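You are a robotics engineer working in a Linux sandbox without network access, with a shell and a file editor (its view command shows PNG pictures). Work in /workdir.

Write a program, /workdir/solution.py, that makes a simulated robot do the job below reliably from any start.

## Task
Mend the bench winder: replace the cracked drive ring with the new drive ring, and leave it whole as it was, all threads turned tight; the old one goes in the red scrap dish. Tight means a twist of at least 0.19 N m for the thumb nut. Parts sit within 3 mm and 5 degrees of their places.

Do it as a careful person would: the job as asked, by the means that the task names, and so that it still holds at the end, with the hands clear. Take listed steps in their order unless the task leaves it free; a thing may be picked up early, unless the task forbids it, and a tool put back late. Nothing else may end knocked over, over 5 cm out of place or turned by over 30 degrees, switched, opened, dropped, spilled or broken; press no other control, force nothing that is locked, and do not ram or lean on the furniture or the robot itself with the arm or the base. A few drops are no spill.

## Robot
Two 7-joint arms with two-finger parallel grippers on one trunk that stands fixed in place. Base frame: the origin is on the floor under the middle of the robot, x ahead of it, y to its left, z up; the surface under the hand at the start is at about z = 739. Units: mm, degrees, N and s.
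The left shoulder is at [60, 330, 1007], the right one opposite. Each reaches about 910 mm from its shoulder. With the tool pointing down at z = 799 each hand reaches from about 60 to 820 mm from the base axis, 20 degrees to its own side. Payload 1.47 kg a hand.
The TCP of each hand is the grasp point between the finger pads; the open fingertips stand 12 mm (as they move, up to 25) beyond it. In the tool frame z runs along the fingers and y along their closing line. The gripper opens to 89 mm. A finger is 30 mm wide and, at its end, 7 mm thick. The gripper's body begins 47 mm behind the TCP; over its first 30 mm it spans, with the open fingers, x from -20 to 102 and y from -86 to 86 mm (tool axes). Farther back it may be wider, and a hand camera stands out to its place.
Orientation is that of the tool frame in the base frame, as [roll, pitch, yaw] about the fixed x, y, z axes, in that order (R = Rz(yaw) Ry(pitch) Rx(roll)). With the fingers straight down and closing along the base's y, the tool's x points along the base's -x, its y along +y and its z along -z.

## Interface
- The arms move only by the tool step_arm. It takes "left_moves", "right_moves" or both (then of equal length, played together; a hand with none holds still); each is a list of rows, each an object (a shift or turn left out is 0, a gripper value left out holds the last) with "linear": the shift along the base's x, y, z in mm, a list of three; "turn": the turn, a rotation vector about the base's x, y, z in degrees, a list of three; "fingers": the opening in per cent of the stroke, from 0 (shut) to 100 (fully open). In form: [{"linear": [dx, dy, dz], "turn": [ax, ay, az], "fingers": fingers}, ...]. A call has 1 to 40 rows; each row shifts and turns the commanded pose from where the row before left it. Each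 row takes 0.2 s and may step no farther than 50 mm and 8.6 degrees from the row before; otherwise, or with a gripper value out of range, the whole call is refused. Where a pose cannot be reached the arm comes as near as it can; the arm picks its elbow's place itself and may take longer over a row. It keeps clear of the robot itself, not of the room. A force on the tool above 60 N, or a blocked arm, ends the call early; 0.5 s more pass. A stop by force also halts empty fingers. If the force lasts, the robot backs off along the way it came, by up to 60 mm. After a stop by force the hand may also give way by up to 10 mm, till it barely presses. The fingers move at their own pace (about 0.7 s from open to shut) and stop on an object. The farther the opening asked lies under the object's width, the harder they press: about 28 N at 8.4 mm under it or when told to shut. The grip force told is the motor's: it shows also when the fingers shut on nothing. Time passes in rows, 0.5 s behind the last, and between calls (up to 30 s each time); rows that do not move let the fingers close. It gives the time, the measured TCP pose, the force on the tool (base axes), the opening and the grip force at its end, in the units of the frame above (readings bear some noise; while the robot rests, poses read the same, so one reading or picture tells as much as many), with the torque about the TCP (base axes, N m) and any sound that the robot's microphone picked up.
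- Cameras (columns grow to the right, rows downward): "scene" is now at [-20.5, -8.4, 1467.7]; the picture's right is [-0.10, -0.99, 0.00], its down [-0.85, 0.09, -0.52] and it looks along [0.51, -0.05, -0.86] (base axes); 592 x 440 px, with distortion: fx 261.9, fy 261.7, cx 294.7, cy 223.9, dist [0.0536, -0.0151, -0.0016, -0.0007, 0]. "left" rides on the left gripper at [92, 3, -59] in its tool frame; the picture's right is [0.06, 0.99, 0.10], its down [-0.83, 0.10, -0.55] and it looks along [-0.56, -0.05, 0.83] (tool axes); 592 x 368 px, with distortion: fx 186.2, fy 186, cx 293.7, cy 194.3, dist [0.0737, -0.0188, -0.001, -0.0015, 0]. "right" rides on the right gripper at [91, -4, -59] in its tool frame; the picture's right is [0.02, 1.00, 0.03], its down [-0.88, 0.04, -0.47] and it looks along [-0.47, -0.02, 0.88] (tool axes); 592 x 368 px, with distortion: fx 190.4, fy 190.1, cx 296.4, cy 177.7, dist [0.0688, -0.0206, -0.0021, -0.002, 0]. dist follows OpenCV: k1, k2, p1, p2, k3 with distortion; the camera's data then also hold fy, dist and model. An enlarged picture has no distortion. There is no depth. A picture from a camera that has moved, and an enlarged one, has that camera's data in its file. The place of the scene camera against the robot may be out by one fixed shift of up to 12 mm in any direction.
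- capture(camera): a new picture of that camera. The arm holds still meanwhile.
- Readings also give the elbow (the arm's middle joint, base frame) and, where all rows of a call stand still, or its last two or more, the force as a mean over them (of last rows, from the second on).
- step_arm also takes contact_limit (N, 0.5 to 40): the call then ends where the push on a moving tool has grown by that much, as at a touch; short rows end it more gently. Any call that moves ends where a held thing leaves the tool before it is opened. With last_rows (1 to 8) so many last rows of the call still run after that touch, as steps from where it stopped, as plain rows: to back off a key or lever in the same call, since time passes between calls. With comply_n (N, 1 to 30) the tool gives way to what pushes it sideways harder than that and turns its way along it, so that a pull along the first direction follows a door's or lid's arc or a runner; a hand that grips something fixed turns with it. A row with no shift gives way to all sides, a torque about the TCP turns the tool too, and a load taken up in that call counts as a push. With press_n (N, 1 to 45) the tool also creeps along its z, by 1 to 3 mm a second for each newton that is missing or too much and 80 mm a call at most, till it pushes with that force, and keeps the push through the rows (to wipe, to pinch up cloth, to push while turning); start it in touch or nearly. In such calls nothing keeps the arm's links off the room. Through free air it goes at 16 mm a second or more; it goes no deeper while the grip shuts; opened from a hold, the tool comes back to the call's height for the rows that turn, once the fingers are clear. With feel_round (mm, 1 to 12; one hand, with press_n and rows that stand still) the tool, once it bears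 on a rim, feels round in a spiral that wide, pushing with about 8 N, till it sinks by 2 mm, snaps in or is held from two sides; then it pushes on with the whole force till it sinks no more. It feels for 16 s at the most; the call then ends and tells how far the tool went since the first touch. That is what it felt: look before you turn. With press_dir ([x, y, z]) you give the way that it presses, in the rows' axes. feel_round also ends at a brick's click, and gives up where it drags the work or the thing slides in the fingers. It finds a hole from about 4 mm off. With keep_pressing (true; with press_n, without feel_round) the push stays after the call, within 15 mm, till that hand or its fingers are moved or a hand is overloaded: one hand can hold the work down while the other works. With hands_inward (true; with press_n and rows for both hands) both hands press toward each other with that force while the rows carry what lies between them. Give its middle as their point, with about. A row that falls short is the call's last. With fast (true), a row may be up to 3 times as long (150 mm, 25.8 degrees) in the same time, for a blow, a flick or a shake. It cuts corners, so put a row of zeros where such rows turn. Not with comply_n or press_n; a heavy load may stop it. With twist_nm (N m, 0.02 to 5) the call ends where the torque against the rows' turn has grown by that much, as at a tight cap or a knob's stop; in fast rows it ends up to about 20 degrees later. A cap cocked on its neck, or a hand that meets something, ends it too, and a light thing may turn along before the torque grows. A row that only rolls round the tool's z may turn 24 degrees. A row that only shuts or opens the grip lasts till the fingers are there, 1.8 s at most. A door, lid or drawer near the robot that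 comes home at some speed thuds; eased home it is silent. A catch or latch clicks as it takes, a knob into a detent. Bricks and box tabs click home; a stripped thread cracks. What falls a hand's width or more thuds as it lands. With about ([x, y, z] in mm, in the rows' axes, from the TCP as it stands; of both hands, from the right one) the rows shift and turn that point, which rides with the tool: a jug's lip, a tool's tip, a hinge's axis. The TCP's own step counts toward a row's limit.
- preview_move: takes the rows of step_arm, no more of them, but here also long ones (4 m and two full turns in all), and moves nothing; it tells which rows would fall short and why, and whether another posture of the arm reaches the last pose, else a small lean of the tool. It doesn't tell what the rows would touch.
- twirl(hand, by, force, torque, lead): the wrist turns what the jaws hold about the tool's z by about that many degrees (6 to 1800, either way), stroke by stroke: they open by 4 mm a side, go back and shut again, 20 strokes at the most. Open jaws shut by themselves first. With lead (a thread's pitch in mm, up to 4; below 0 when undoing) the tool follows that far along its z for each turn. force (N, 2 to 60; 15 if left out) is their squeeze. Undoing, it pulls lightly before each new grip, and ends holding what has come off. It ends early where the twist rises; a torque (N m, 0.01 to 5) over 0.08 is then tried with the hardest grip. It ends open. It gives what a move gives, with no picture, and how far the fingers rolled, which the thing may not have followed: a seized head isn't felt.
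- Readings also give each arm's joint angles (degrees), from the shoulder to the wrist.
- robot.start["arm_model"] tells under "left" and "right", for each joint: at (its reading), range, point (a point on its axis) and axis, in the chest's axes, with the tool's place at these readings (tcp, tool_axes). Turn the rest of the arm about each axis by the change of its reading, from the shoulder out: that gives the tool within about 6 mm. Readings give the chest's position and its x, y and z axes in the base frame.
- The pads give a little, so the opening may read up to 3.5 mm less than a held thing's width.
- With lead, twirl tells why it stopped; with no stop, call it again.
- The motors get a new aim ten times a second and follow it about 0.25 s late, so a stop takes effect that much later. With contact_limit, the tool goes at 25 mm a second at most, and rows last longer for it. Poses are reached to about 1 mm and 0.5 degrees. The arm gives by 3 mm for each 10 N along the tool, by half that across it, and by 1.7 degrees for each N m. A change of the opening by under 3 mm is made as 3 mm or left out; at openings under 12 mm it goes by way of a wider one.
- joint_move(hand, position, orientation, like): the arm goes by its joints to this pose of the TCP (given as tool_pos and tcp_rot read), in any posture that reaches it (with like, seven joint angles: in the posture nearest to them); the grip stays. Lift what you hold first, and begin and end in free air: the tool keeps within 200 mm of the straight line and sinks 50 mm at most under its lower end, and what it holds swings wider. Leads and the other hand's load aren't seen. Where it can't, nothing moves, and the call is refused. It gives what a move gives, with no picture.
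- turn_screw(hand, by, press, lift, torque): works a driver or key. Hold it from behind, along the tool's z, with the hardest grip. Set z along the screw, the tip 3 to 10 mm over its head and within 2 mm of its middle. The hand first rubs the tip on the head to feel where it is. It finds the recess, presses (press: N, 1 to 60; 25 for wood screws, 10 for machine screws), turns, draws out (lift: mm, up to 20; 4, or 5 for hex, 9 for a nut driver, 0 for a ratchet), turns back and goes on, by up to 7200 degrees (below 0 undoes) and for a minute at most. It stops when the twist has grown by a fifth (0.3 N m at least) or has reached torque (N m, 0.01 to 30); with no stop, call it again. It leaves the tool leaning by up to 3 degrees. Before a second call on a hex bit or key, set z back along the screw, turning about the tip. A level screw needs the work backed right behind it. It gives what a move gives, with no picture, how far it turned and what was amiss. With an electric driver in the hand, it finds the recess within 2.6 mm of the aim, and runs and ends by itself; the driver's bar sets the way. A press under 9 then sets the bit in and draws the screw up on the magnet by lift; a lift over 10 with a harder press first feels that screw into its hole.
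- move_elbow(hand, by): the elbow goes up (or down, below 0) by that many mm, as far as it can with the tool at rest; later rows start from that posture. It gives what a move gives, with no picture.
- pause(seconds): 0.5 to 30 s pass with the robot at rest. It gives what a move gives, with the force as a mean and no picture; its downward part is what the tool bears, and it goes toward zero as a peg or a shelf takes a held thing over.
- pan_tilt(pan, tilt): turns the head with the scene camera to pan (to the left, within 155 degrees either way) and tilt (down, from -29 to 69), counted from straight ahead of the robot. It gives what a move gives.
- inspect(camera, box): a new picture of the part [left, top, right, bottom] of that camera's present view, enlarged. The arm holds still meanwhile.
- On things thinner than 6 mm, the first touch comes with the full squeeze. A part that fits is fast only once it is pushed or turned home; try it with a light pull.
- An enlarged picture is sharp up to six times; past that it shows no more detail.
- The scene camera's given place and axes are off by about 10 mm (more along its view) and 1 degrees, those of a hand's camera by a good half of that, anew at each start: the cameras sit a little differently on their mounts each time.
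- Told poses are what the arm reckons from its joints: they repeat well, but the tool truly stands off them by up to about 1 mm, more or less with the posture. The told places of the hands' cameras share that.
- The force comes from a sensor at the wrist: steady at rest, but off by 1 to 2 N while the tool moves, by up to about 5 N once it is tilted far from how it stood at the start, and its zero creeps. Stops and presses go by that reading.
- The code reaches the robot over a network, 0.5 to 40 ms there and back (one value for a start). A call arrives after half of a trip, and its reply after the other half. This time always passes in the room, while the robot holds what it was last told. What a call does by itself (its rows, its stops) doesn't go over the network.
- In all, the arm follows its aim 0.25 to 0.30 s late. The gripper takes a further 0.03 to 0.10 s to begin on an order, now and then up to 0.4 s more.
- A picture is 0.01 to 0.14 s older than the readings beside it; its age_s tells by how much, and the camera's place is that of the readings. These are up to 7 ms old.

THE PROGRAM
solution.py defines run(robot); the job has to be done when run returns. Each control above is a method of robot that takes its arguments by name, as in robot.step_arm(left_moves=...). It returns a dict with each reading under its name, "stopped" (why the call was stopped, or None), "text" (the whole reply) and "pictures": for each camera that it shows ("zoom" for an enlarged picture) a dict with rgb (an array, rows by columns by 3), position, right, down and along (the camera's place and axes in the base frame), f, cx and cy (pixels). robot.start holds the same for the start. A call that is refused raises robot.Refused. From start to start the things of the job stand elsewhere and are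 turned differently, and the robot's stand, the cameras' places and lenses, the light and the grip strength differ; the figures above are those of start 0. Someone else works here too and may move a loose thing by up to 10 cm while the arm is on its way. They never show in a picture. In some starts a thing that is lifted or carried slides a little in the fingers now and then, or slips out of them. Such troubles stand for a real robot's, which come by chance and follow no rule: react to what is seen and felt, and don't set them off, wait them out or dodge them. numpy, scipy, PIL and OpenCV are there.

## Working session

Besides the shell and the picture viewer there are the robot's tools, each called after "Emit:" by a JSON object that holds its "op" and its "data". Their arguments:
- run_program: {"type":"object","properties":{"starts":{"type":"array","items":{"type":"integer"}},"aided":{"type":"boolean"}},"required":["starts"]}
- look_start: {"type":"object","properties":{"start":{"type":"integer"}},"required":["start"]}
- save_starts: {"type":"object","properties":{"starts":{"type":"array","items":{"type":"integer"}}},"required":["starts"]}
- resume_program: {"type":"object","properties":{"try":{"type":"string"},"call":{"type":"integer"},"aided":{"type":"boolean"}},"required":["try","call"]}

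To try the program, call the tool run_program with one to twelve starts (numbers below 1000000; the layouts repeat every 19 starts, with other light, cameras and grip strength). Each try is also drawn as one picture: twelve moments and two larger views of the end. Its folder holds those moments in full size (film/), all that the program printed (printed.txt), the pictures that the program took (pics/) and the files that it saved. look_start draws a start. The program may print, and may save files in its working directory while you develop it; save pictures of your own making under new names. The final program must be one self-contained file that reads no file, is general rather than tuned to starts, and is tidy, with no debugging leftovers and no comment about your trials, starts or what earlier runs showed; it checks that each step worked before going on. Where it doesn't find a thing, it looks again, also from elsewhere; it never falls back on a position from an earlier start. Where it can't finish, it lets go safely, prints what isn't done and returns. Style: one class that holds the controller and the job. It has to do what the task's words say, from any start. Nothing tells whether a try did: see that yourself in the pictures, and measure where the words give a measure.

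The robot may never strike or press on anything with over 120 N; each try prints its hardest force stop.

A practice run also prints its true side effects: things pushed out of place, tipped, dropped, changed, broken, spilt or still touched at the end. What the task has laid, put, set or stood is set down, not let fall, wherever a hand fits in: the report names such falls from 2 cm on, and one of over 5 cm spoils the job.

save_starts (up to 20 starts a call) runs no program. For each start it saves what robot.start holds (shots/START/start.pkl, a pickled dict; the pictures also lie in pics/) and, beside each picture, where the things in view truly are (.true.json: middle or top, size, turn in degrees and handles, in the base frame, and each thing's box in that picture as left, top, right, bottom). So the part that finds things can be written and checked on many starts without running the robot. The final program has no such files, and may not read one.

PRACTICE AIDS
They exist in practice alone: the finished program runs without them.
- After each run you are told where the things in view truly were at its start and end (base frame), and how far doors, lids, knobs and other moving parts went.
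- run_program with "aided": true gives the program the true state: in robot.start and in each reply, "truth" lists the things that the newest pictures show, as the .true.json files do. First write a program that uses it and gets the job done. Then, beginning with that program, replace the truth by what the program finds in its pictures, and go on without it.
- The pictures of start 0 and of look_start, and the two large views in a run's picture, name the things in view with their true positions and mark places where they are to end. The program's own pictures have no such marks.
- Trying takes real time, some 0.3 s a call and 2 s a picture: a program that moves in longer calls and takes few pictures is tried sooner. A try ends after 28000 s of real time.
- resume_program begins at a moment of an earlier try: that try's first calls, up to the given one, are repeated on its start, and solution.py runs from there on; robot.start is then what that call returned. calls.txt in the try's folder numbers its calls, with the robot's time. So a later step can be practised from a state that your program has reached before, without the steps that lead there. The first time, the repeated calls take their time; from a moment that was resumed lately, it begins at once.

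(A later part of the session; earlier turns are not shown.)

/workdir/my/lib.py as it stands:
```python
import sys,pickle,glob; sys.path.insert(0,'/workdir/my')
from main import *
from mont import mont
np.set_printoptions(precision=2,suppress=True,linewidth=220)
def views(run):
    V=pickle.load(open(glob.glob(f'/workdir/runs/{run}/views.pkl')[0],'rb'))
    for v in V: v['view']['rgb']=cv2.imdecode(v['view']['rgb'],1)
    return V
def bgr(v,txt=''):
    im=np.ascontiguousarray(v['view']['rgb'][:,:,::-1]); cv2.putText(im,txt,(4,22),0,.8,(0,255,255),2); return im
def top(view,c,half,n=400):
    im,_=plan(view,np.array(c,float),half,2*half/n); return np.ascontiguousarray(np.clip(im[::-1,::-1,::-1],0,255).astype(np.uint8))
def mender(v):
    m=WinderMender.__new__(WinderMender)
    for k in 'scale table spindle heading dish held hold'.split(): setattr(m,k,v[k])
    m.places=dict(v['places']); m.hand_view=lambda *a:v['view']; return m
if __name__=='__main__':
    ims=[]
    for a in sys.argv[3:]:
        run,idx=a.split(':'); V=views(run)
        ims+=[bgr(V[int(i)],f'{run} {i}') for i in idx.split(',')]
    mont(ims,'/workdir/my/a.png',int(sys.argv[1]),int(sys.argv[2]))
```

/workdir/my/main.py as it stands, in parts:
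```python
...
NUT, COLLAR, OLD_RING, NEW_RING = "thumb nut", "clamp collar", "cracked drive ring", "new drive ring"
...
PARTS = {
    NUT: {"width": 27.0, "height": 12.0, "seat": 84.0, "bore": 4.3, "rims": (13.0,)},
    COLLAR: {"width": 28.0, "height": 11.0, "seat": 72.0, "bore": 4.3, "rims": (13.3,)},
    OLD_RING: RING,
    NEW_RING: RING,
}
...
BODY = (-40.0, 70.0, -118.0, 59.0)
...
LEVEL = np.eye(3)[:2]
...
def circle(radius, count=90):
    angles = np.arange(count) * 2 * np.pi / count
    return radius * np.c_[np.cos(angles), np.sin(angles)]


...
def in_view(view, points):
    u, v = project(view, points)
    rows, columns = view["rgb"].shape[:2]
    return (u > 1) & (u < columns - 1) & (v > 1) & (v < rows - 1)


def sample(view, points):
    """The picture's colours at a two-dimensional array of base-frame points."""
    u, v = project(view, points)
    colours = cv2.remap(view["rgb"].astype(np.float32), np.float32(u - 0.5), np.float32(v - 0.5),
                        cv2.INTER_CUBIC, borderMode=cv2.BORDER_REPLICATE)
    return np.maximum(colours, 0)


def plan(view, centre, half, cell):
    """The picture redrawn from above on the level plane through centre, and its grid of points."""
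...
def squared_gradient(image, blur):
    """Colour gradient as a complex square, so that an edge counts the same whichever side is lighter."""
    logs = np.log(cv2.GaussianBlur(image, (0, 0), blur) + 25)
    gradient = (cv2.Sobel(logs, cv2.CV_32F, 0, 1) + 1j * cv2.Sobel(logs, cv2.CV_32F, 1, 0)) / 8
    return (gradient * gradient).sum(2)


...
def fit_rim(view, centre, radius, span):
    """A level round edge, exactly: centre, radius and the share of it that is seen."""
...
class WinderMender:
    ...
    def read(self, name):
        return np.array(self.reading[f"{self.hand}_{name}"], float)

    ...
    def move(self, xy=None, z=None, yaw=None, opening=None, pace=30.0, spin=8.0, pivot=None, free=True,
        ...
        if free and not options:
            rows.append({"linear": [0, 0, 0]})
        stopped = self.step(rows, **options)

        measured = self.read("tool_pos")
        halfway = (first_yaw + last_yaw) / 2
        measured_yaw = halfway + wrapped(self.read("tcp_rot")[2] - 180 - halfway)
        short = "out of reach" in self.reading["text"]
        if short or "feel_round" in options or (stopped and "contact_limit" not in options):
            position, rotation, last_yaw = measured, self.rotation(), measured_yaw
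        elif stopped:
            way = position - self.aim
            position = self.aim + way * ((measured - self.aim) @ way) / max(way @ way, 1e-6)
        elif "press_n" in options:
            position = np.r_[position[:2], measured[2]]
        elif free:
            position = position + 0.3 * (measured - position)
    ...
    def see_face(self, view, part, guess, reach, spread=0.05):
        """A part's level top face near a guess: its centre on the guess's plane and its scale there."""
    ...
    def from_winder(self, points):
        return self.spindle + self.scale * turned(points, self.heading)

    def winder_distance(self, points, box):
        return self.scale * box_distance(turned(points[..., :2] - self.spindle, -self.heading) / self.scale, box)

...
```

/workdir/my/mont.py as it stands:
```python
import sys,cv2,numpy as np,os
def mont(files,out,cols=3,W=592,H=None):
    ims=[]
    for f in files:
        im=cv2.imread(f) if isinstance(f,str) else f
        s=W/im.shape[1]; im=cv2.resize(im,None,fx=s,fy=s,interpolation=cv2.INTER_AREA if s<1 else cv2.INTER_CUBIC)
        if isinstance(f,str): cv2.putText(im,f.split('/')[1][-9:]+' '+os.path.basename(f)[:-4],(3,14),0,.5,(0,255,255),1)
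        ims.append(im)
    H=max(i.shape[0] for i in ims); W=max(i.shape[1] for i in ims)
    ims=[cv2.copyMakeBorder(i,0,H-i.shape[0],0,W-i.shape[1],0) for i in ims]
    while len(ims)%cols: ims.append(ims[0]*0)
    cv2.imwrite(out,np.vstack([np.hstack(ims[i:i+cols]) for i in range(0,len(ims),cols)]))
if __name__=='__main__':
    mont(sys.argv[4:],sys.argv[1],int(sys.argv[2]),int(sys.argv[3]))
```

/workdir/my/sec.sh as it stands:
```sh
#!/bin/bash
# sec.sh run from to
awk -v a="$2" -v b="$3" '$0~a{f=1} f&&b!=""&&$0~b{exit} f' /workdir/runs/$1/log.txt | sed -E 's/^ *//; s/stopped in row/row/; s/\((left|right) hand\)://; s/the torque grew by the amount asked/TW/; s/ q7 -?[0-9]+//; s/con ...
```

Emit:
{"op": "run_program", "data": {"starts": [0,1,2,3,4,5,6,7,8,10], "aided": true}}

```text
start 0: the program ran to its end; ended at 532 s after 323 calls; force stops 0; side effects: none; picture: runs/015_start0/film.png
truly, at the start (base frame, mm): new drive ring middle [389.0, 197.0, 746.0], turned 134.0 degrees; clamp collar middle [466.0, 86.0, 808.0], turned -88.0 degrees; thumb nut middle [466.0, 86.0, 820.0], turned -88.0 degrees; cracked drive ring middle [466.0, 86.0, 795.0], turned -88.0 degrees; red scrap dish top [430.0, -136.0, 743.0], turned -105.0 degrees; scrap dish middle [430.0, -136.0, 754.0], turned -105.0 degrees; leaflet middle [714.0, 138.0, 867.0], turned -80.0 degrees; bust section middle [440.0, -330.0, 757.0], turned -127.0 degrees; waist section middle [551.0, -349.0, 760.0], turned -151.0 degrees
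truly, at the end (base frame, mm): new drive ring middle [465.0, 86.0, 796.0], turned 133.0 degrees; clamp collar middle [466.0, 87.0, 808.0], turned -81.0 degrees; thumb nut middle [466.0, 86.0, 820.0], turned -150.0 degrees; cracked drive ring middle [432.0, -138.0, 750.0], turned -88.0 degrees; red scrap dish top [430.0, -137.0, 743.0], turned -105.0 degrees; hip section middle [415.0, -496.0, 763.0], turned -35.0 degrees
Looking again: the thumb nut slipped out of the fingers.
The thumb nut took a twist of 0.28 N m.
The winder is mended.

start 1: the program ran to its end; ended at 473 s after 280 calls; force stops 0; side effects: none; picture: runs/015_start1/film.png
truly, at the start (base frame, mm): new drive ring middle [499.0, 251.0, 744.0], turned 43.0 degrees; clamp collar middle [503.0, 124.0, 803.0], turned -91.0 degrees; thumb nut middle [503.0, 124.0, 814.0], turned -91.0 degrees; cracked drive ring middle [503.0, 124.0, 791.0], turned -91.0 degrees; red scrap dish top [454.0, -91.0, 742.0], turned -100.0 degrees; scrap dish middle [454.0, -91.0, 753.0], turned -100.0 degrees; leaflet middle [722.0, 87.0, 881.0], turned -84.0 degrees; bust section middle [508.0, -304.0, 757.0], turned -105.0 degrees
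truly, at the end (base frame, mm): new drive ring middle [503.0, 124.0, 791.0], turned 28.0 degrees; clamp collar middle [503.0, 124.0, 803.0], turned -92.0 degrees; thumb nut middle [503.0, 124.0, 814.0], turned 37.0 degrees; cracked drive ring middle [456.0, -91.0, 748.0], turned -88.0 degrees; red scrap dish top [454.0, -91.0, 742.0], turned -100.0 degrees; hip section middle [400.0, -403.0, 762.0], turned -54.0 degrees; cast iron foot middle [499.0, -569.0, 753.0], turned -96.0 degrees
The thumb nut took a twist of 0.30 N m.
The winder is mended.

start 2: the program ran to its end; ended at 319 s after 193 calls; force stops 0; side effects: none; picture: runs/015_start2/film.png
truly, at the start (base frame, mm): new drive ring middle [606.0, 169.0, 755.0], turned -79.0 degrees; clamp collar middle [695.0, 62.0, 811.0], turned -93.0 degrees; thumb nut middle [695.0, 62.0, 822.0], turned -93.0 degrees; cracked drive ring middle [695.0, 62.0, 800.0], turned -93.0 degrees; red scrap dish top [642.0, -167.0, 753.0], turned -93.0 degrees
truly, at the end (base frame, mm): new drive ring middle [606.0, 169.0, 755.0], turned -79.0 degrees; clamp collar middle [606.0, -34.0, 754.0], turned -96.0 degrees; thumb nut middle [611.0, 46.0, 755.0], turned -122.0 degrees; cracked drive ring middle [530.0, -43.0, 755.0], turned -95.0 degrees; red scrap dish top [642.0, -167.0, 753.0], turned -93.0 degrees; hip section middle [546.0, -500.0, 772.0], turned -76.0 degrees
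Looking again: the cracked drive ring slipped out of the fingers.
Stopped: no free place was found for the cracked drive ring. Not done: put the cracked ring in the scrap dish; fit the new ring; refit the clamp collar; refit and tighten the thumb nut; see that the cracked ring is still in the dish.

start 3: the program ran to its end; ended at 580 s after 381 calls; force stops 0; side effects: none; picture: runs/015_start3/film.png
truly, at the start (base frame, mm): new drive ring middle [362.0, 113.0, 753.0], turned 150.0 degrees; clamp collar middle [477.0, -18.0, 812.0], turned -90.0 degrees; thumb nut middle [477.0, -18.0, 823.0], turned -90.0 degrees; cracked drive ring middle [477.0, -18.0, 800.0], turned -90.0 degrees; red scrap dish top [421.0, -243.0, 750.0], turned -72.0 degrees; scrap dish middle [421.0, -243.0, 760.0], turned -72.0 degrees; leaflet middle [687.0, -97.0, 875.0], turned -86.0 degrees; bust section middle [424.0, -390.0, 764.0], turned -123.0 degrees
truly, at the end (base frame, mm): new drive ring middle [477.0, -18.0, 800.0], turned 145.0 degrees; clamp collar middle [477.0, -18.0, 812.0], turned -99.0 degrees; thumb nut middle [477.0, -18.0, 824.0], turned 12.0 degrees; cracked drive ring middle [420.0, -244.0, 757.0], turned -80.0 degrees; red scrap dish top [421.0, -243.0, 750.0], turned -72.0 degrees; hip section middle [414.0, -635.0, 769.0], turned -132.0 degrees; bust section middle [424.0, -390.0, 764.0], turned -123.0 degrees
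The thumb nut took a twist of 0.26 N m.
The winder is mended.

start 4: the program ran to its end; ended at 480 s after 285 calls; force stops 0; side effects: none; picture: runs/015_start4/film.png
truly, at the start (base frame, mm): new drive ring middle [411.0, 247.0, 746.0], turned -22.0 degrees; clamp collar middle [465.0, 72.0, 804.0], turned -91.0 degrees; thumb nut middle [465.0, 72.0, 815.0], turned -91.0 degrees; cracked drive ring middle [465.0, 72.0, 793.0], turned -91.0 degrees; red scrap dish top [393.0, -163.0, 744.0], turned -103.0 degrees; scrap dish middle [393.0, -163.0, 754.0], turned -103.0 degrees; bust section middle [388.0, -327.0, 758.0], turned -95.0 degrees; leaflet middle [697.0, 169.0, 873.0], turned -91.0 degrees; waist section middle [591.0, -317.0, 763.0], turned -61.0 degrees; hip section middle [425.0, -466.0, 764.0], turned -137.0 degrees
truly, at the end (base frame, mm): new drive ring middle [465.0, 72.0, 793.0], turned -33.0 degrees; clamp collar middle [464.0, 72.0, 804.0], turned -93.0 degrees; thumb nut middle [465.0, 72.0, 815.0], turned 34.0 degrees; cracked drive ring middle [394.0, -164.0, 750.0], turned -103.0 degrees; red scrap dish top [393.0, -164.0, 744.0], turned -103.0 degrees; hip section middle [425.0, -466.0, 764.0], turned -137.0 degrees; shoulder section middle [501.0, -526.0, 767.0], turned -52.0 degrees; bust section middle [388.0, -327.0, 758.0], turned -95.0 degrees
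The thumb nut took a twist of 0.27 N m.
The winder is mended.

start 5: the program ran to its end; ended at 896 s after 529 calls; force stops 0; side effects: none; picture: runs/015_start5/film.png
truly, at the start (base frame, mm): new drive ring middle [460.0, 296.0, 749.0], turned -23.0 degrees; clamp collar middle [526.0, 60.0, 810.0], turned -95.0 degrees; thumb nut middle [526.0, 60.0, 822.0], turned -95.0 degrees; cracked drive ring middle [526.0, 60.0, 798.0], turned -95.0 degrees; red scrap dish top [453.0, -170.0, 746.0], turned -113.0 degrees; scrap dish middle [453.0, -170.0, 756.0], turned -113.0 degrees; bust section middle [417.0, -382.0, 762.0], turned -136.0 degrees
truly, at the end (base frame, mm): new drive ring middle [526.0, 60.0, 798.0], turned -47.0 degrees; clamp collar middle [526.0, 60.0, 810.0], turned -102.0 degrees; thumb nut middle [526.0, 60.0, 822.0], turned 66.0 degrees; cracked drive ring middle [452.0, -170.0, 753.0], turned -113.0 degrees; red scrap dish top [453.0, -170.0, 746.0], turned -113.0 degrees; hip section middle [460.0, -479.0, 766.0], turned -47.0 degrees; bust section middle [417.0, -382.0, 762.0], turned -136.0 degrees; cast iron foot middle [493.0, -619.0, 760.0], turned -74.0 degrees
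Looking again: the thumb nut slipped out of the fingers.
Looking again: the thumb nut slipped out of the fingers.
The thumb nut took a twist of 0.27 N m.
The winder is mended.

start 6: the program ran to its end; ended at 548 s after 321 calls; force stops 0; side effects: none; picture: runs/015_start6/film.png
truly, at the start (base frame, mm): new drive ring middle [543.0, 204.0, 741.0], turned 92.0 degrees; clamp collar middle [554.0, 71.0, 803.0], turned -94.0 degrees; thumb nut middle [554.0, 71.0, 815.0], turned -94.0 degrees; cracked drive ring middle [554.0, 71.0, 790.0], turned -94.0 degrees; red scrap dish top [509.0, -172.0, 738.0], turned -92.0 degrees; scrap dish middle [509.0, -172.0, 748.0], turned -92.0 degrees; bust section middle [423.0, -386.0, 752.0], turned -105.0 degrees; waist section middle [568.0, -381.0, 755.0], turned -81.0 degrees; leaflet middle [772.0, -35.0, 876.0], turned -90.0 degrees; shoulder section middle [602.0, -473.0, 762.0], turned -97.0 degrees
truly, at the end (base frame, mm): new drive ring middle [555.0, 71.0, 790.0], turned 83.0 degrees; clamp collar middle [554.0, 70.0, 803.0], turned -95.0 degrees; thumb nut middle [554.0, 71.0, 815.0], turned 70.0 degrees; cracked drive ring middle [510.0, -173.0, 745.0], turned -94.0 degrees; red scrap dish top [509.0, -173.0, 738.0], turned -92.0 degrees; hip section middle [504.0, -540.0, 757.0], turned -44.0 degrees; bust section middle [423.0, -386.0, 752.0], turned -105.0 degrees; cast iron foot middle [493.0, -671.0, 751.0], turned -65.0 degrees
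The thumb nut took a twist of 0.28 N m.
The winder is mended.

start 7: the program ran to its end; ended at 581 s after 375 calls; force stops 0; side effects: none; picture: runs/015_start7/film.png
truly, at the start (base frame, mm): new drive ring middle [471.0, 340.0, 750.0], turned 128.0 degrees; clamp collar middle [380.0, 88.0, 811.0], turned -92.0 degrees; thumb nut middle [380.0, 88.0, 823.0], turned -92.0 degrees; cracked drive ring middle [380.0, 88.0, 799.0], turned -92.0 degrees; red scrap dish top [333.0, -138.0, 748.0], turned -89.0 degrees; leaflet middle [594.0, -22.0, 869.0], turned -94.0 degrees; scrap dish middle [333.0, -138.0, 759.0], turned -89.0 degrees; waist section middle [436.0, -325.0, 766.0], turned -96.0 degrees; bust section middle [327.0, -313.0, 763.0], turned -96.0 degrees
truly, at the end (base frame, mm): new drive ring middle [380.0, 88.0, 799.0], turned 100.0 degrees; clamp collar middle [380.0, 89.0, 811.0], turned -69.0 degrees; thumb nut middle [380.0, 88.0, 823.0], turned 59.0 degrees; cracked drive ring middle [334.0, -139.0, 755.0], turned -91.0 degrees; red scrap dish top [334.0, -138.0, 748.0], turned -89.0 degrees; hip section middle [278.0, -429.0, 765.0], turned -78.0 degrees; shoulder section middle [428.0, -500.0, 773.0], turned -88.0 degrees; cast iron foot middle [449.0, -678.0, 761.0], turned -116.0 degrees; bust section middle [327.0, -313.0, 763.0], turned -96.0 degrees; waist section middle [436.0, -325.0, 766.0], turned -96.0 degrees
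Looking again: the thumb nut slipped out of the fingers.
The thumb nut took a twist of 0.30 N m.
The winder is mended.

start 8: the program ran to its end; ended at 605 s after 421 calls; force stops 0; side effects: none; picture: runs/015_start8/film.png
truly, at the start (base frame, mm): new drive ring middle [372.0, 113.0, 756.0], turned -123.0 degrees; clamp collar middle [481.0, 96.0, 812.0], turned -87.0 degrees; thumb nut middle [481.0, 96.0, 822.0], turned -87.0 degrees; cracked drive ring middle [481.0, 96.0, 801.0], turned -87.0 degrees; red scrap dish top [460.0, -126.0, 754.0], turned -84.0 degrees; scrap dish middle [460.0, -126.0, 764.0], turned -84.0 degrees; bust section middle [505.0, -330.0, 768.0], turned -96.0 degrees; leaflet middle [679.0, 53.0, 877.0], turned -91.0 degrees; waist section middle [588.0, -393.0, 772.0], turned -51.0 degrees; hip section middle [436.0, -485.0, 771.0], turned -110.0 degrees
truly, at the end (base frame, mm): new drive ring middle [481.0, 96.0, 801.0], turned -123.0 degrees; clamp collar middle [481.0, 96.0, 812.0], turned -94.0 degrees; thumb nut middle [481.0, 96.0, 822.0], turned 141.0 degrees; cracked drive ring middle [461.0, -126.0, 760.0], turned -82.0 degrees; red scrap dish top [460.0, -126.0, 754.0], turned -84.0 degrees; hip section middle [436.0, -485.0, 771.0], turned -110.0 degrees; cast iron foot middle [524.0, -631.0, 767.0], turned -113.0 degrees
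The thumb nut took a twist of 0.23 N m.
The winder is mended.

start 10: the program ran to its end; ended at 503 s after 295 calls; force stops 0; side effects: none; picture: runs/015_start10/film.png
truly, at the start (base frame, mm): new drive ring middle [473.0, 154.0, 748.0], turned -108.0 degrees; clamp collar middle [426.0, 45.0, 812.0], turned -94.0 degrees; thumb nut middle [426.0, 45.0, 825.0], turned -94.0 degrees; cracked drive ring middle [426.0, 45.0, 800.0], turned -94.0 degrees; red scrap dish top [378.0, -179.0, 745.0], turned -97.0 degrees; scrap dish middle [378.0, -179.0, 755.0], turned -97.0 degrees; bust section middle [378.0, -337.0, 761.0], turned -71.0 degrees; leaflet middle [704.0, 59.0, 873.0], turned -86.0 degrees; waist section middle [541.0, -379.0, 762.0], turned -121.0 degrees
truly, at the end (base frame, mm): new drive ring middle [427.0, 45.0, 800.0], turned -171.0 degrees; clamp collar middle [427.0, 45.0, 812.0], turned -94.0 degrees; thumb nut middle [426.0, 45.0, 825.0], turned 142.0 degrees; cracked drive ring middle [379.0, -180.0, 752.0], turned -98.0 degrees; red scrap dish top [378.0, -179.0, 745.0], turned -97.0 degrees; hip section middle [324.0, -536.0, 763.0], turned -55.0 degrees; cast iron foot middle [385.0, -725.0, 756.0], turned -103.0 degrees; shoulder section middle [468.0, -516.0, 769.0], turned -117.0 degrees; bust section middle [378.0, -337.0, 761.0], turned -71.0 degrees
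The thumb nut took a twist of 0.27 N m.
The winder is mended.
```

```bash
cd /workdir; F='s/^ *//; s/stopped in row/row/; s/\((left|right) hand\)://; s/the torque grew by the amount asked/TW/; s/ q7 -?[0-9]+//; s/contact_limit/cl/; s/ t [0-9.]+ / /; s/ Mz [-0-9.]+//; s/\| -?1[78][0-9.]+ [-0-9.]+/|/'; echo "$F" > my/f.sed; for s in 0 7 2; do echo == $s; grep -B3 -A16 "left the tool" runs/015_start$s/log.txt | sed -E -f my/f.sed | grep -v "^>\|^pic\|^<best\|^<see_face" | cut -c1-150; done; echo; grep -h "<check_hold" runs/015_start*/log.txt | grep -v "tilt [01] " | sed 's/^ *//'; grep -c "<check_hold False" runs/015_start*/log.txt | grep -v :0
```

```text
== 0
<nut_lifts True 
.#109 l 466.0 86.6 854.6 | 14.1 F 0.0 -0.1 -0.3 gap 27.6 25.1 cl=10
.#110 l 466.0 86.8 875.6 | 14.1 F -0.1 -0.2 0.2 gap 17.6 0.2 row 3  the held thing left the tool
.#111 l 465.9 86.8 875.5 | 14.1 F -0.1 -0.1 0.1 gap 37.6 0.1
.#112 l 465.9 86.8 875.5 | 14.1 F -0.2 -0.1 0.1 gap 37.6 0.1
<let_go thumb nut 
.#113 l 466.0 86.6 875.7 | -178.8 F -0.1 0.0 0.2 gap 41.6 0.1
<see_on_spindle [465.78 86.69 834.24] TRUE [466.0, 86.0] top 833.9 tilt 0
<locate [465.78 86.69 834.24] 
.#115 l 466.0 86.4 875.7 | -166.0 F -0.1 -0.3 0.4 gap 41.6 0.1
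== 7
== 2
<straddle True 
.#171 l 695.4 61.4 820.9 | -179.1 F -0.3 -0.1 0.2 gap 39.2 25.1
.#172 l 695.6 62.1 840.7 | -179.0 F -0.2 0.2 0.0 gap 29.3 0.1 cl=10 row 7  the held thing left the tool
.#173 l 695.5 61.9 840.8 | -179.1 F -0.3 0.1 -0.2 gap 49.1 0.0
.#174 l 695.1 61.9 878.7 | -179.1 F -0.3 0.2 -0.2 gap 49.1 0.1
<let_go cracked drive ring 
.#175 l 696.2 62.1 878.6 | -179.1 F -0.3 0.3 0.0 gap 53.2 0.0
<see_on_spindle [695.5 61.75 807.31] TRUE [695.0, 62.0] top 806.1 tilt 0
<locate [695.5 61.75 807.31] 
<in_dish False 

<check_hold False TRUE [526.0, 61.0] top 862.8 tilt 180 hold [ 0.34 -0. -14.72] top [525.79 61.27 861.58]
<check_hold True TRUE [436.0, 52.0] top 863.8 tilt 180 hold [ 0.12 0.02 -14.72] top [435.12 51.62 863.08]
<check_hold False TRUE [526.0, 60.0] top 862.5 tilt 180 hold [ -0.01 0. -15.22] top [525.9 61.41 861.18]
<check_hold True TRUE [436.0, 51.0] top 863.1 tilt 180 hold [-13.69 -1.07 -1.26] top [422.01 49.63 876.24]
<check_hold True TRUE [451.0, 52.0] top 754.5 tilt 180 hold [ -0.18 -0.2 -14.89] top [449.62 51.4 753.91]
<check_hold False TRUE [527.0, 58.0] top 863.1 tilt 180 hold [ 0.54 0. -14.62] top [527.24 58.08 862.08]
<check_hold True TRUE [437.0, 48.0] top 863.1 tilt 180 hold [-13.89 -1.51 -1.15] top [422.11 46.99 876.15]
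<check_hold True TRUE [451.0, 51.0] top 754.5 tilt 180 hold [-13.47 -1.12 -1.15] top [436.42 49.83 767.05]
<check_hold True TRUE [437.0, 50.0] top 862.8 tilt 180 hold [-13.66 -1.26 -1.15] top [422.74 48.64 875.45]
<check_hold True TRUE [450.0, 51.0] top 754.5 tilt 180 hold [ -0.26 0.02 -14.02] top [449.44 51.22 753.98]
<check_hold True TRUE [527.0, 61.0] top 862.8 tilt 180 hold [ 0.12 0.05 -14.52] top [527.48 61.5 861.78]
<check_hold False TRUE [526.0, 61.0] top 852.1 tilt 180 hold [ 0.12 0.05 -14.52] top [526.18 61.6 850.88]
<check_hold True TRUE [436.0, 51.0] top 859.8 tilt 179 hold [ 0.17 -0.19 -17.08] top [435.87 50.71 859.32]
<check_hold True TRUE [437.0, 51.0] top 754.5 tilt 180 hold [ -0.17 0.1 -17.08] top [435.83 51.1 753.72]
<check_hold False TRUE [527.0, 61.0] top 862.8 tilt 180 hold [ 0.33 -0. -14.72] top [527.19 61.68 861.68]
<check_hold False TRUE [436.0, 51.0] top 860.1 tilt 180 hold [ 0.33 -0. -14.72] top [435.73 51.3 862.58]
<check_hold True TRUE [437.0, 50.0] top 754.5 tilt 180 hold [ -0.52 0.03 -17.62] top [435.28 50.24 754.28]
<check_hold True TRUE [527.0, 60.0] top 859.8 tilt 179 hold [ -7. -0.8 -10.98] top [524.92 67.76 865.92]
<check_hold True TRUE [529.0, 52.0] top 844.5 tilt 179 hold [ -4.4 -0.1 -13.73] top [527.27 57.73 847.87]
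runs/015_start5/log.txt:6
```

```bash
cd /workdir && my/sec.sh 015_start5 '>undo_nut' '>remove clamp' 170 | grep -v "^>\|^pic\|^<best\|^<see_face\|^<looks" | awk '/^\./ && !/left the tool|CONTACT|out of/ {next} {print}' | sed -E -f my/f.sed | grep -v "nut_lifts False" | cut -c1-140 | head -70
```

```text
.#77 l 525.9 60.5 848.0 | 14.9 F -0.5 0.1 -0.3 gap 27.2 24.0 cl=5.0 row 4  CONTACT
.#84 l 526.3 60.3 847.8 | 14.7 F -0.6 -0.1 0.2 gap 27.2 24.9 cl=5.0 row 4  CONTACT
.#91 l 526.5 60.5 849.0 | 14.7 F -0.5 0.2 0.1 gap 27.2 25.4 cl=5.0 row 4  CONTACT
.#98 l 526.4 60.5 848.9 | 14.6 F -1.2 1.3 0.2 gap 27.2 25.2 cl=5.0 row 4  CONTACT
.#105 l 526.6 60.4 848.5 | 15.2 F -0.1 0.3 -0.1 gap 27.2 25.0 cl=5.0 row 4  CONTACT
.#112 l 526.0 60.5 851.0 | 14.8 F -0.3 0.1 -0.6 gap 27.2 25.0 cl=5.0 row 4  CONTACT
.#119 l 526.6 60.5 851.5 | 15.3 F 0.3 -0.3 0.1 gap 27.2 24.9 cl=5.0 row 4  CONTACT
<nut_lifts True 
<pick True 
<fetch True 
<free_spot [436.23 50.18 741.4 ] 
<check_hold True TRUE [435.0, 50.0] top 861.8 tilt 0 hold [ 0.3 0.11 -15.49] top [435.7 49.81 861.11]
.#135 l 434.8 50.0 769.4 | 179.4 F -0.2 0.1 0.2 gap 27.2 25.1 cl=3.0 row 7  CONTACT
<check_hold True TRUE [435.0, 50.0] top 754.5 tilt 0 hold [ -0.05 -0.28 -15.49] top [434.74 49.72 753.91]
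<let_go thumb nut 
<set_down True 
<see_lying [434.68 49.76 753.68] TRUE [435.0, 50.0] top 754.1 tilt 0
<locate [434.68 49.76 753.68] 
```

```bash
cd /workdir && my/sec.sh 015_start5 '>refit_nut' '>tighten' 190 | grep -v "^>\|^<best\|^<see_face\|^<looks\|^<locate\|^<fetch\|^<pick\|^<strad" | awk '/^\./ && !/left the tool|out of/ {next} /^pic/{p=$2;next} {print p,$0}' | sed -E -f my/f.sed | cut -c1-140 | head -24;  echo ...; my/sec.sh 015_start5 '>refit_nut' '>tighten' 190 | grep -B12 -A12 "tilt 179 hold \[ -4.4" | grep -v "^>\|^<best\|^<see_face" | sed -E -f my/f.sed | cut -c1-170; grep -B2 "<check_hold False" runs/015_start5/log.txt | grep pic; echo; my/sec.sh 015_start7 '>start_nut' '>tighten' 190 | grep -v "^>\|^<best\|^<see_face\|^pic" | sed -E -f my/f.sed | cut -c1-170 | head -14
```

```text
39 <see_lying [434.86 49.81 753.68] TRUE [435.0, 50.0] top 754.1 tilt 0
40 <see_lying None TRUE [420.0, 135.0] top 754.1 tilt 0
41 <see_lying None TRUE [420.0, 135.0] top 754.1 tilt 0
42 <see_lying None TRUE [420.0, 135.0] top 754.1 tilt 0
43 <candidates ([419.15 134.9 753.68],[495.88 103.16 790.54]) 
44 <see_lying [419.55 135.24 753.68] TRUE [420.0, 135.0] top 754.1 tilt 0
45 <see_lying [419.75 135.26 753.68] TRUE [420.0, 135.0] top 754.1 tilt 0
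45 .#239 l 419.9 135.4 877.4 | 179.6 F 0.0 -0.3 0.2 gap 17.7 0.1 heard: thud row 12  the held thing left the tool
45 <let_go thumb nut 
46 <see_lying None TRUE [418.0, 107.0] top 754.5 tilt 180
47 <see_lying None TRUE [418.0, 107.0] top 754.5 tilt 180
48 <see_on_spindle None TRUE [418.0, 107.0] top 754.5 tilt 180
49 <see_on_spindle None TRUE [418.0, 107.0] top 754.5 tilt 180
50 <candidates ([417.15 107.69 753.68]) 
51 <see_lying [417.25 107.2 753.68] TRUE [418.0, 107.0] top 754.5 tilt 180
52 <see_lying [417.04 107.31 753.68] TRUE [418.0, 107.0] top 754.5 tilt 180
53 <check_hold False TRUE [526.0, 61.0] top 862.8 tilt 180 hold [ 0.34 -0. -14.72] top [525.79 61.27 861.58]
53 <slide_on False 
54 <free_spot [436.23 50.18 741.4 ] 
55 <check_hold True TRUE [436.0, 52.0] top 863.8 tilt 180 hold [ 0.12 0.02 -14.72] top [435.12 51.62 863.08]
55 .#268 l 434.9 50.6 787.0 | 179.3 F 0.0 -0.2 0.2 gap 17.7 0.1 cl=4.0 row 6  the held thing left the tool
55 <let_go thumb nut 
56 <see_lying [435.8 50.58 753.68] 
57 <see_lying [435.69 50.61 753.68] 
...
<fetch True 
.#372 l 527.5 61.2 876.9 | 104.8 F 0.0 -0.2 -0.1 gap 27.2 24.7
pic 86
<check_hold True TRUE [527.0, 60.0] top 859.8 tilt 179 hold [ -7. -0.8 -10.98] top [524.92 67.76 865.92]
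.#374 l 528.5 53.5 861.6 | 104.7 F 0.1 -0.1 -0.1 gap 27.2 25.4
pic 87
<check_hold True TRUE [529.0, 52.0] top 844.5 tilt 179 hold [ -4.4 -0.1 -13.73] top [527.27 57.73 847.87]
.#376 l 527.8 56.5 856.5 | 104.8 F -0.6 0.1 2.6 gap 27.2 25.1
.#377 l 527.7 56.5 856.4 | 104.7 F 0.5 -0.2 0.4 gap 27.2 25.0 cl=4.0 row 3  CONTACT
.#378 l 527.3 55.7 856.2 | 104.3 F 2.9 0.3 4.3 gap 27.2 24.7 press_n=6 feel_round=2 the left tool went since the first touch: [-0.1, -0.5, -0.3]
.#379 l 525.8 61.9 851.7 | 105.6 F 0.6 -0.6 1.1 gap 27.2 25.2 press_n=8 feel_round=3 the left tool went since the first touch: [-1.5, 6.2, -4.6] row 1  it sank and bears 
.#380 l 525.5 61.9 850.9 | 105.2 F 0.3 0.0 1.4 gap 27.2 24.7 press_n=12 feel_round=4 the left tool went since the first touch: [-0.5, 0.1, -0.8] row 1  it sank and bears 
.#381 l 525.8 61.4 849.7 | 104.3 F 4.8 1.5 5.0 gap 27.2 25.1 press_n=20 feel_round=2 the left tool went since the first touch: [0.0, 0.0, -0.9]
<slide_on True 
.#382 l 527.9 61.1 849.0 | -164.2 F 5.0 -7.2 2.9 gap 27.2 25.2 press_n=3 twist_nm=0.200
.#383 l 527.9 61.0 849.0 | -164.3 F 0.7 -0.6 0.3 gap 27.2 25.2 cl=5.0 row 2  CONTACT
.#384 l 527.9 61.0 849.0 | -164.3 F 0.3 -0.3 0.2 gap 27.2 25.2
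<nut_lifts False 
          pic 53
          pic 58
          pic 64
          pic 74
          pic 80
            pic 82

.#253 l 381.3 86.9 878.0 | 98.1 F 0.2 0.1 -0.4 gap 26.7 25.5
<check_hold True TRUE [381.0, 87.0] top 863.1 tilt 1 hold [ 0.33 0.12 -15.26] top [381.46 86.59 862.74]
.#255 l 380.2 88.4 867.3 | 98.1 F 0.4 0.2 -0.4 gap 26.7 25.2
<check_hold True TRUE [380.0, 89.0] top 852.4 tilt 1 hold [ 0.34 0.06 -15.26] top [380.31 88.07 852.04]
.#257 l 380.1 87.5 858.8 | 98.1 F 0.2 0.2 -0.3 gap 26.7 26.3
.#258 l 380.4 88.0 852.7 | 98.1 F 0.2 0.3 0.3 gap 26.7 25.2 cl=4.0 row 5  CONTACT
<slide_on True 
.#259 l 380.4 88.2 851.5 | -172.1 F -0.3 1.3 2.8 gap 26.7 25.1 press_n=3 twist_nm=0.200
.#260 l 380.4 88.2 851.6 | -172.2 F 0.4 0.3 -0.4 gap 26.7 25.5 cl=5.0 row 4  CONTACT
.#261 l 380.4 88.2 851.5 | -172.2 F 0.3 0.3 -0.2 gap 26.7 25.2
<nut_lifts False 
.#262 l 380.5 88.2 851.6 | -172.2 F 0.4 0.1 0.0 gap 37.3 0.1
.#263 l 380.1 87.6 878.5 | -172.2 F 0.3 0.4 -0.1 gap 37.3 0.0
<let_go thumb nut 
```

```bash
cd /workdir && python3 my/lib.py 3 520 015_start5:45,52,53,55,82,86; grep -n "slipped\|InterruptedError" runs/015_start7/printed.txt; grep -B4 -A8 -m1 ">let_go" runs/015_start7/log.txt | sed -E -f my/f.sed | cut -c1-200
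```

```text
1:Looking again: the thumb nut slipped out of the fingers.
<check_hold True TRUE [290.0, 73.0] top 863.1 tilt 0 hold [ 0.19 0.18 -14.99] top [290.19 73.48 862.91]
.#130 l 290.0 73.3 877.9 | -179.9 F 0.3 0.3 -0.5 gap 26.7 25.0
.#131 l 289.7 73.7 814.8 | -179.9 F 0.2 0.3 -0.6 gap 26.7 25.5
.#132 l 289.7 73.3 780.5 | -179.9 F 0.2 0.3 0.0 gap 26.4 0.0 cl=4.0
>let_go
.#133 l 289.6 73.4 780.4 | -179.9 F 0.3 0.2 0.2 gap 37.3 0.1
.#134 l 290.3 73.6 877.2 | -179.9 F 0.1 0.2 -0.2 gap 37.3 0.0
<let_go thumb nut 
>locate thumb nut
<best_grip (-0.098,0) 
.#135 l 289.5 73.5 877.5 | -179.9 F 0.3 0.3 -0.2 gap 41.2 0.0
>see_lying thumb nut [289.89 73.48 755.94] 15
pic 15
```

View /workdir/my/a.png

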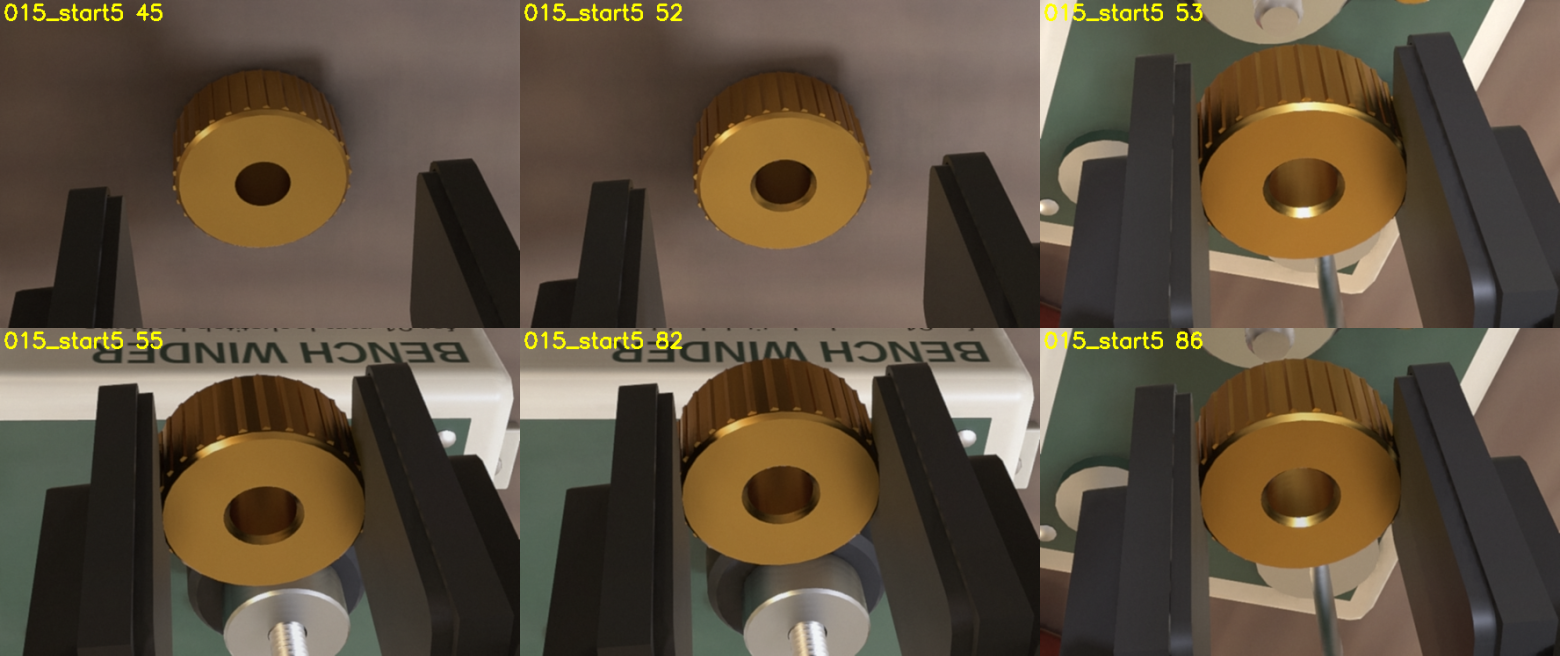

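```bash
cd /workdir && my/sec.sh 015_start2 '>put_in_dish' '' 150 | sed -E -f my/f.sed | head -24; python3 - <<'E'
import sys; sys.path.insert(0,'/workdir/my')
from lib import *
V=views('015_start2'); ims=[]
for i,v in enumerate(V):
    if 'free_spot' in v['by']:
        c=v['args'][0]; image,grid=plan(v['view'],c,130,1.0)
        busy=(np.abs(squared_gradient(image,1.5))>.075**2)|~in_view(v['view'],grid)
        im=np.clip(image,0,255).astype(np.uint8); im[busy]=im[busy]//2+np.uint8([127,0,127])
        ims.append(np.ascontiguousarray(im[::-1,::-1,::-1])); print(i,c)
mont(ims,'/workdir/my/a.png',6,260)
E
```

```text
13 [610.5   46.75 750.07]
18 [605.5  -33.25 750.07]
24 [560.5  106.75 750.07]
25 [540.5   16.75 750.07]
26 [510.5   71.75 750.07]
27 [530.5  -43.25 750.07]
```

View /workdir/my/a.png

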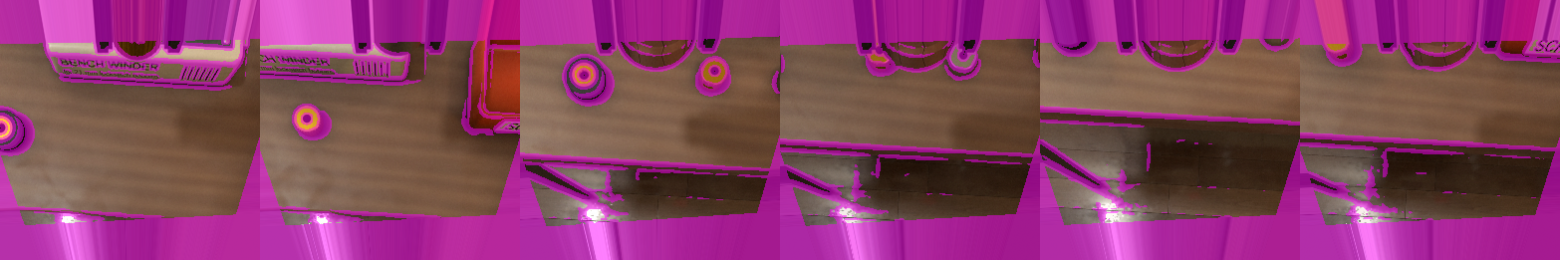

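```bash
cd /workdir && cat > my/t3.py <<'E'
import sys; sys.path.insert(0,'/workdir/my')
from lib import *
def mouth(view,c,s):
    radii=np.arange(3.4,6.6,0.05)
    strip=np.log(sample(view,c+(circle(1.0)@LEVEL)[:,None]*radii[None,:,None]*s)+25)
    off=np.linalg.norm(strip-np.median(strip[:,-12:],1)[:,None],axis=2)>0.12
    return np.median(radii[len(radii)-1-off[:,::-1].argmax(1)][off.any(1)])
out={}
for f in sorted(glob.glob('/workdir/runs/01[05]*/views.pkl')):
    run=f.split('/')[-2]
    for i,v in enumerate(views(run)):
        if 'see_lying' not in v['by']: continue
        for p in (NUT,COLLAR):
            t=v['T'].get(p)
            if not t: continue
            c=np.array([*t['centre'][:2],v['table']+PARTS[p]['height']*v['scale']])
            if np.linalg.norm(c-v['args'][0])>10: continue
            fa=mender(v).see_face(v['view'],p,c,4)
            key=(p,t['tilt']>90,'near' if 'straddle' in v['by'] or 'pick' in v['by'] else 'far')
            if not fa: out.setdefault(key,[]).append((0,0,0)); continue
            o=fit_rim(v['view'],fa[0],PARTS[p]['rims'][0]*v['scale'],-1.0)
            out.setdefault(key,[]).append((mouth(v['view'],o[0],v['scale']),fa[1]/v['scale'],o[1]/PARTS[p]['rims'][0]/v['scale']))
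np.set_printoptions(precision=3)
for k,a in sorted(out.items()):
    a=np.array(a); print(k,len(a),*[np.percentile(a[:,j],[0,10,50,90,100]) for j in range(3)])
E
python3 my/t3.py
```

```text
('clamp collar', False, 'far') 31 [4.4  4.4  4.45 4.55 4.6 ] [0.987 0.99  0.995 1.002 1.003] [1.    1.    1.007 1.01  1.01 ]
('clamp collar', False, 'near') 19 [4.35 4.35 4.4  4.46 4.55] [0.993 0.994 0.999 1.004 1.006] [0.999 1.    1.008 1.01  1.014]
('thumb nut', False, 'far') 32 [4.45 4.45 4.65 4.7  4.8 ] [0.987 0.99  0.996 1.002 1.005] [0.983 0.985 0.991 0.994 0.994]
('thumb nut', False, 'near') 20 [4.4   4.422 4.575 4.65  4.65 ] [0.994 0.997 0.999 1.005 1.008] [0.985 0.986 0.992 0.996 1.   ]
('thumb nut', True, 'far') 3 [5.25 5.25 5.25 5.25 5.25] [1.045 1.046 1.05  1.05  1.051] [0.992 0.992 0.993 0.993 0.993]
('thumb nut', True, 'near') 3 [5.2   5.2   5.2   5.22  5.225] [1.013 1.013 1.013 1.014 1.014] [0.991 0.999 1.028 1.031 1.032]
```

```bash
cd /workdir && python3 - <<'E'
s=open('my/t3.py').read()
a=s.index('def mouth'); b=s.index('out={}')
s=s[:a]+'''prof={}
def mouth(view,c,s):
    radii=np.arange(3.4,6.6,0.05)
    strip=np.log(sample(view,c+(circle(1.0)@LEVEL)[:,None]*radii[None,:,None]*s)+25)
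    slope=np.linalg.norm(gaussian_filter1d(strip,1.6,1,order=1,mode='nearest'),axis=2)/0.05
    peaks=(slope==maximum_filter(slope,(1,7)))&(slope>TH)
    return np.median(radii[len(radii)-1-peaks[:,::-1].argmax(1)][peaks.any(1)])
TH=float(sys.argv[1])
'''+s[b:]
open('my/t3.py','w').write(s)
E
python3 my/t3.py 0.25 | cut -c1-75;  python3 my/t3.py 0.4 | cut -c1-75
```

```text
('clamp collar', False, 'far') 31 [4.15 4.15 4.2  4.25 4.7 ] [0.987 0.99  0
('clamp collar', False, 'near') 19 [4.2  4.2  4.25 4.3  4.3 ] [0.993 0.994 
('thumb nut', False, 'far') 32 [4.2   4.2   4.7   5.437 6.025] [0.987 0.99 
('thumb nut', False, 'near') 20 [4.25  4.25  5.337 6.15  6.25 ] [0.994 0.99
('thumb nut', True, 'far') 3 [5.15 5.15 5.15 5.15 5.15] [1.045 1.046 1.05  
('thumb nut', True, 'near') 3 [5.15 5.15 5.15 5.15 5.15] [1.013 1.013 1.013
('clamp collar', False, 'far') 31 [4.15 4.15 4.2  4.25 4.7 ] [0.987 0.99  0
('clamp collar', False, 'near') 19 [4.2  4.2  4.25 4.3  4.3 ] [0.993 0.994 
('thumb nut', False, 'far') 32 [4.2   4.2   4.5   4.75  4.775] [0.987 0.99 
('thumb nut', False, 'near') 20 [4.25  4.25  4.3   4.835 5.275] [0.994 0.99
('thumb nut', True, 'far') 3 [5.1  5.1  5.1  5.14 5.15] [1.045 1.046 1.05  
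('thumb nut', True, 'near') 3 [5.125 5.125 5.125 5.145 5.15 ] [1.013 1.013 
```

```bash
cd /workdir && python3 - <<'E'
s=open('my/t3.py').read()
a=s.index('def mouth'); b=s.index('TH=')
s=s[:a]+'''def mouth(view,c,s):
    radii=np.arange(6.4,3.4,-0.05)
    strip=np.log(sample(view,c+(circle(1.0)@LEVEL)[:,None]*radii[None,:,None]*s)@[.3,.59,.11]+10)
    off=np.abs(strip-np.median(strip[:,:12],1)[:,None])>TH
    return np.median(radii[off.argmax(1)][off.any(1)])
'''+s[b:]
open('my/t3.py','w').write(s)
E
python3 my/t3.py 0.08 | cut -c1-75;  python3 my/t3.py 0.12 | cut -c1-75;  python3 my/t3.py 0.2 | cut -c1-75
```

```text
('clamp collar', False, 'far') 31 [4.4  4.4  4.45 4.55 4.6 ] [0.987 0.99  0
('clamp collar', False, 'near') 19 [4.35 4.35 4.4  4.46 4.55] [0.993 0.994 
('thumb nut', False, 'far') 32 [4.35 4.4  4.45 4.55 4.65] [0.987 0.99  0.99
('thumb nut', False, 'near') 20 [4.35  4.35  4.4   4.455 4.55 ] [0.994 0.99
('thumb nut', True, 'far') 3 [5.25 5.25 5.25 5.25 5.25] [1.045 1.046 1.05  
('thumb nut', True, 'near') 3 [5.175 5.18  5.2   5.22  5.225] [1.013 1.013 
('clamp collar', False, 'far') 31 [4.35 4.35 4.4  4.45 4.45] [0.987 0.99  0
('clamp collar', False, 'near') 19 [4.35 4.35 4.4  4.4  4.4 ] [0.993 0.994 
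('thumb nut', False, 'far') 32 [4.35 4.35 4.4  4.45 4.55] [0.987 0.99  0.99
('thumb nut', False, 'near') 20 [4.35 4.35 4.4  4.4  4.4 ] [0.994 0.997 0.9
('thumb nut', True, 'far') 3 [5.2 5.2 5.2 5.2 5.2] [1.045 1.046 1.05  1.05 
('thumb nut', True, 'near') 3 [5.15 5.16 5.2  5.2  5.2 ] [1.013 1.013 1.013
('clamp collar', False, 'far') 31 [4.3  4.35 4.35 4.35 4.4 ] [0.987 0.99  0
('clamp collar', False, 'near') 19 [4.3  4.3  4.35 4.35 4.35] [0.993 0.994 
('thumb nut', False, 'far') 32 [4.3  4.35 4.35 4.35 4.35] [0.987 0.99  0.99
('thumb nut', False, 'near') 20 [4.3  4.3  4.35 4.35 4.35] [0.994 0.997 0.9
('thumb nut', True, 'far') 3 [5.15 5.15 5.15 5.15 5.15] [1.045 1.046 1.05  
('thumb nut', True, 'near') 3 [5.025 5.03  5.05  5.13  5.15 ] [1.013 1.013 
```

```bash
cd /workdir && cat > my/t4.py <<'E'
import sys; sys.path.insert(0,'/workdir/my')
from lib import *
ims=[]
for run in ['015_start%d'%s for s in (0,1,2,3,4,5,6,7,8,10)]+['010_start15','010_start18']:
    V=views(run); m=mender(V[12]); view=V[0]['view']
    image,grid=plan(view,np.r_[m.from_winder([-30,0]),m.table],330,2.0)
    g=np.sqrt(np.abs(squared_gradient(image,1.2)))
    busy=(g>0.05)|~in_view(view,grid)
    room=2.0*cv2.distanceTransform(np.uint8(~busy),cv2.DIST_L2,5)
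    labels=cv2.connectedComponents(np.uint8(room>16))[1]
    d=m.winder_distance(grid,BODY)
    near=labels[(np.abs(d-45)<20)&(labels>0)]
    ok=np.isin(labels,np.flatnonzero(np.bincount(near)>0.1*len(near)))
    print(run,np.percentile(g[ok],[50,99]))
    im=np.clip(image,0,255).astype(np.uint8); im[busy]=im[busy]//2+np.uint8([127,0,127]); k=ok&(room>36); im[k]=im[k]//2+np.uint8([0,100,0])
    ims.append(np.ascontiguousarray(im[::-1,::-1,::-1][60:-40]))
mont(ims,'/workdir/my/a.png',4,400)
E
python3 my/t4.py | tr '\n' ' '
```

```text
015_start0 [0.02 0.04] 015_start1 [0.02 0.04] 015_start2 [0.02 0.04] 015_start3 [0.02 0.04] 015_start4 [0.02 0.04] 015_start5 [0.02 0.04] 015_start6 [0.02 0.04] 015_start7 [0.02 0.04] 015_start8 [0.02 0.04] 015_start10 [0.02 0.03] 010_start15 [0.02 0.04] 010_start18 [0.02 0.04] 
```

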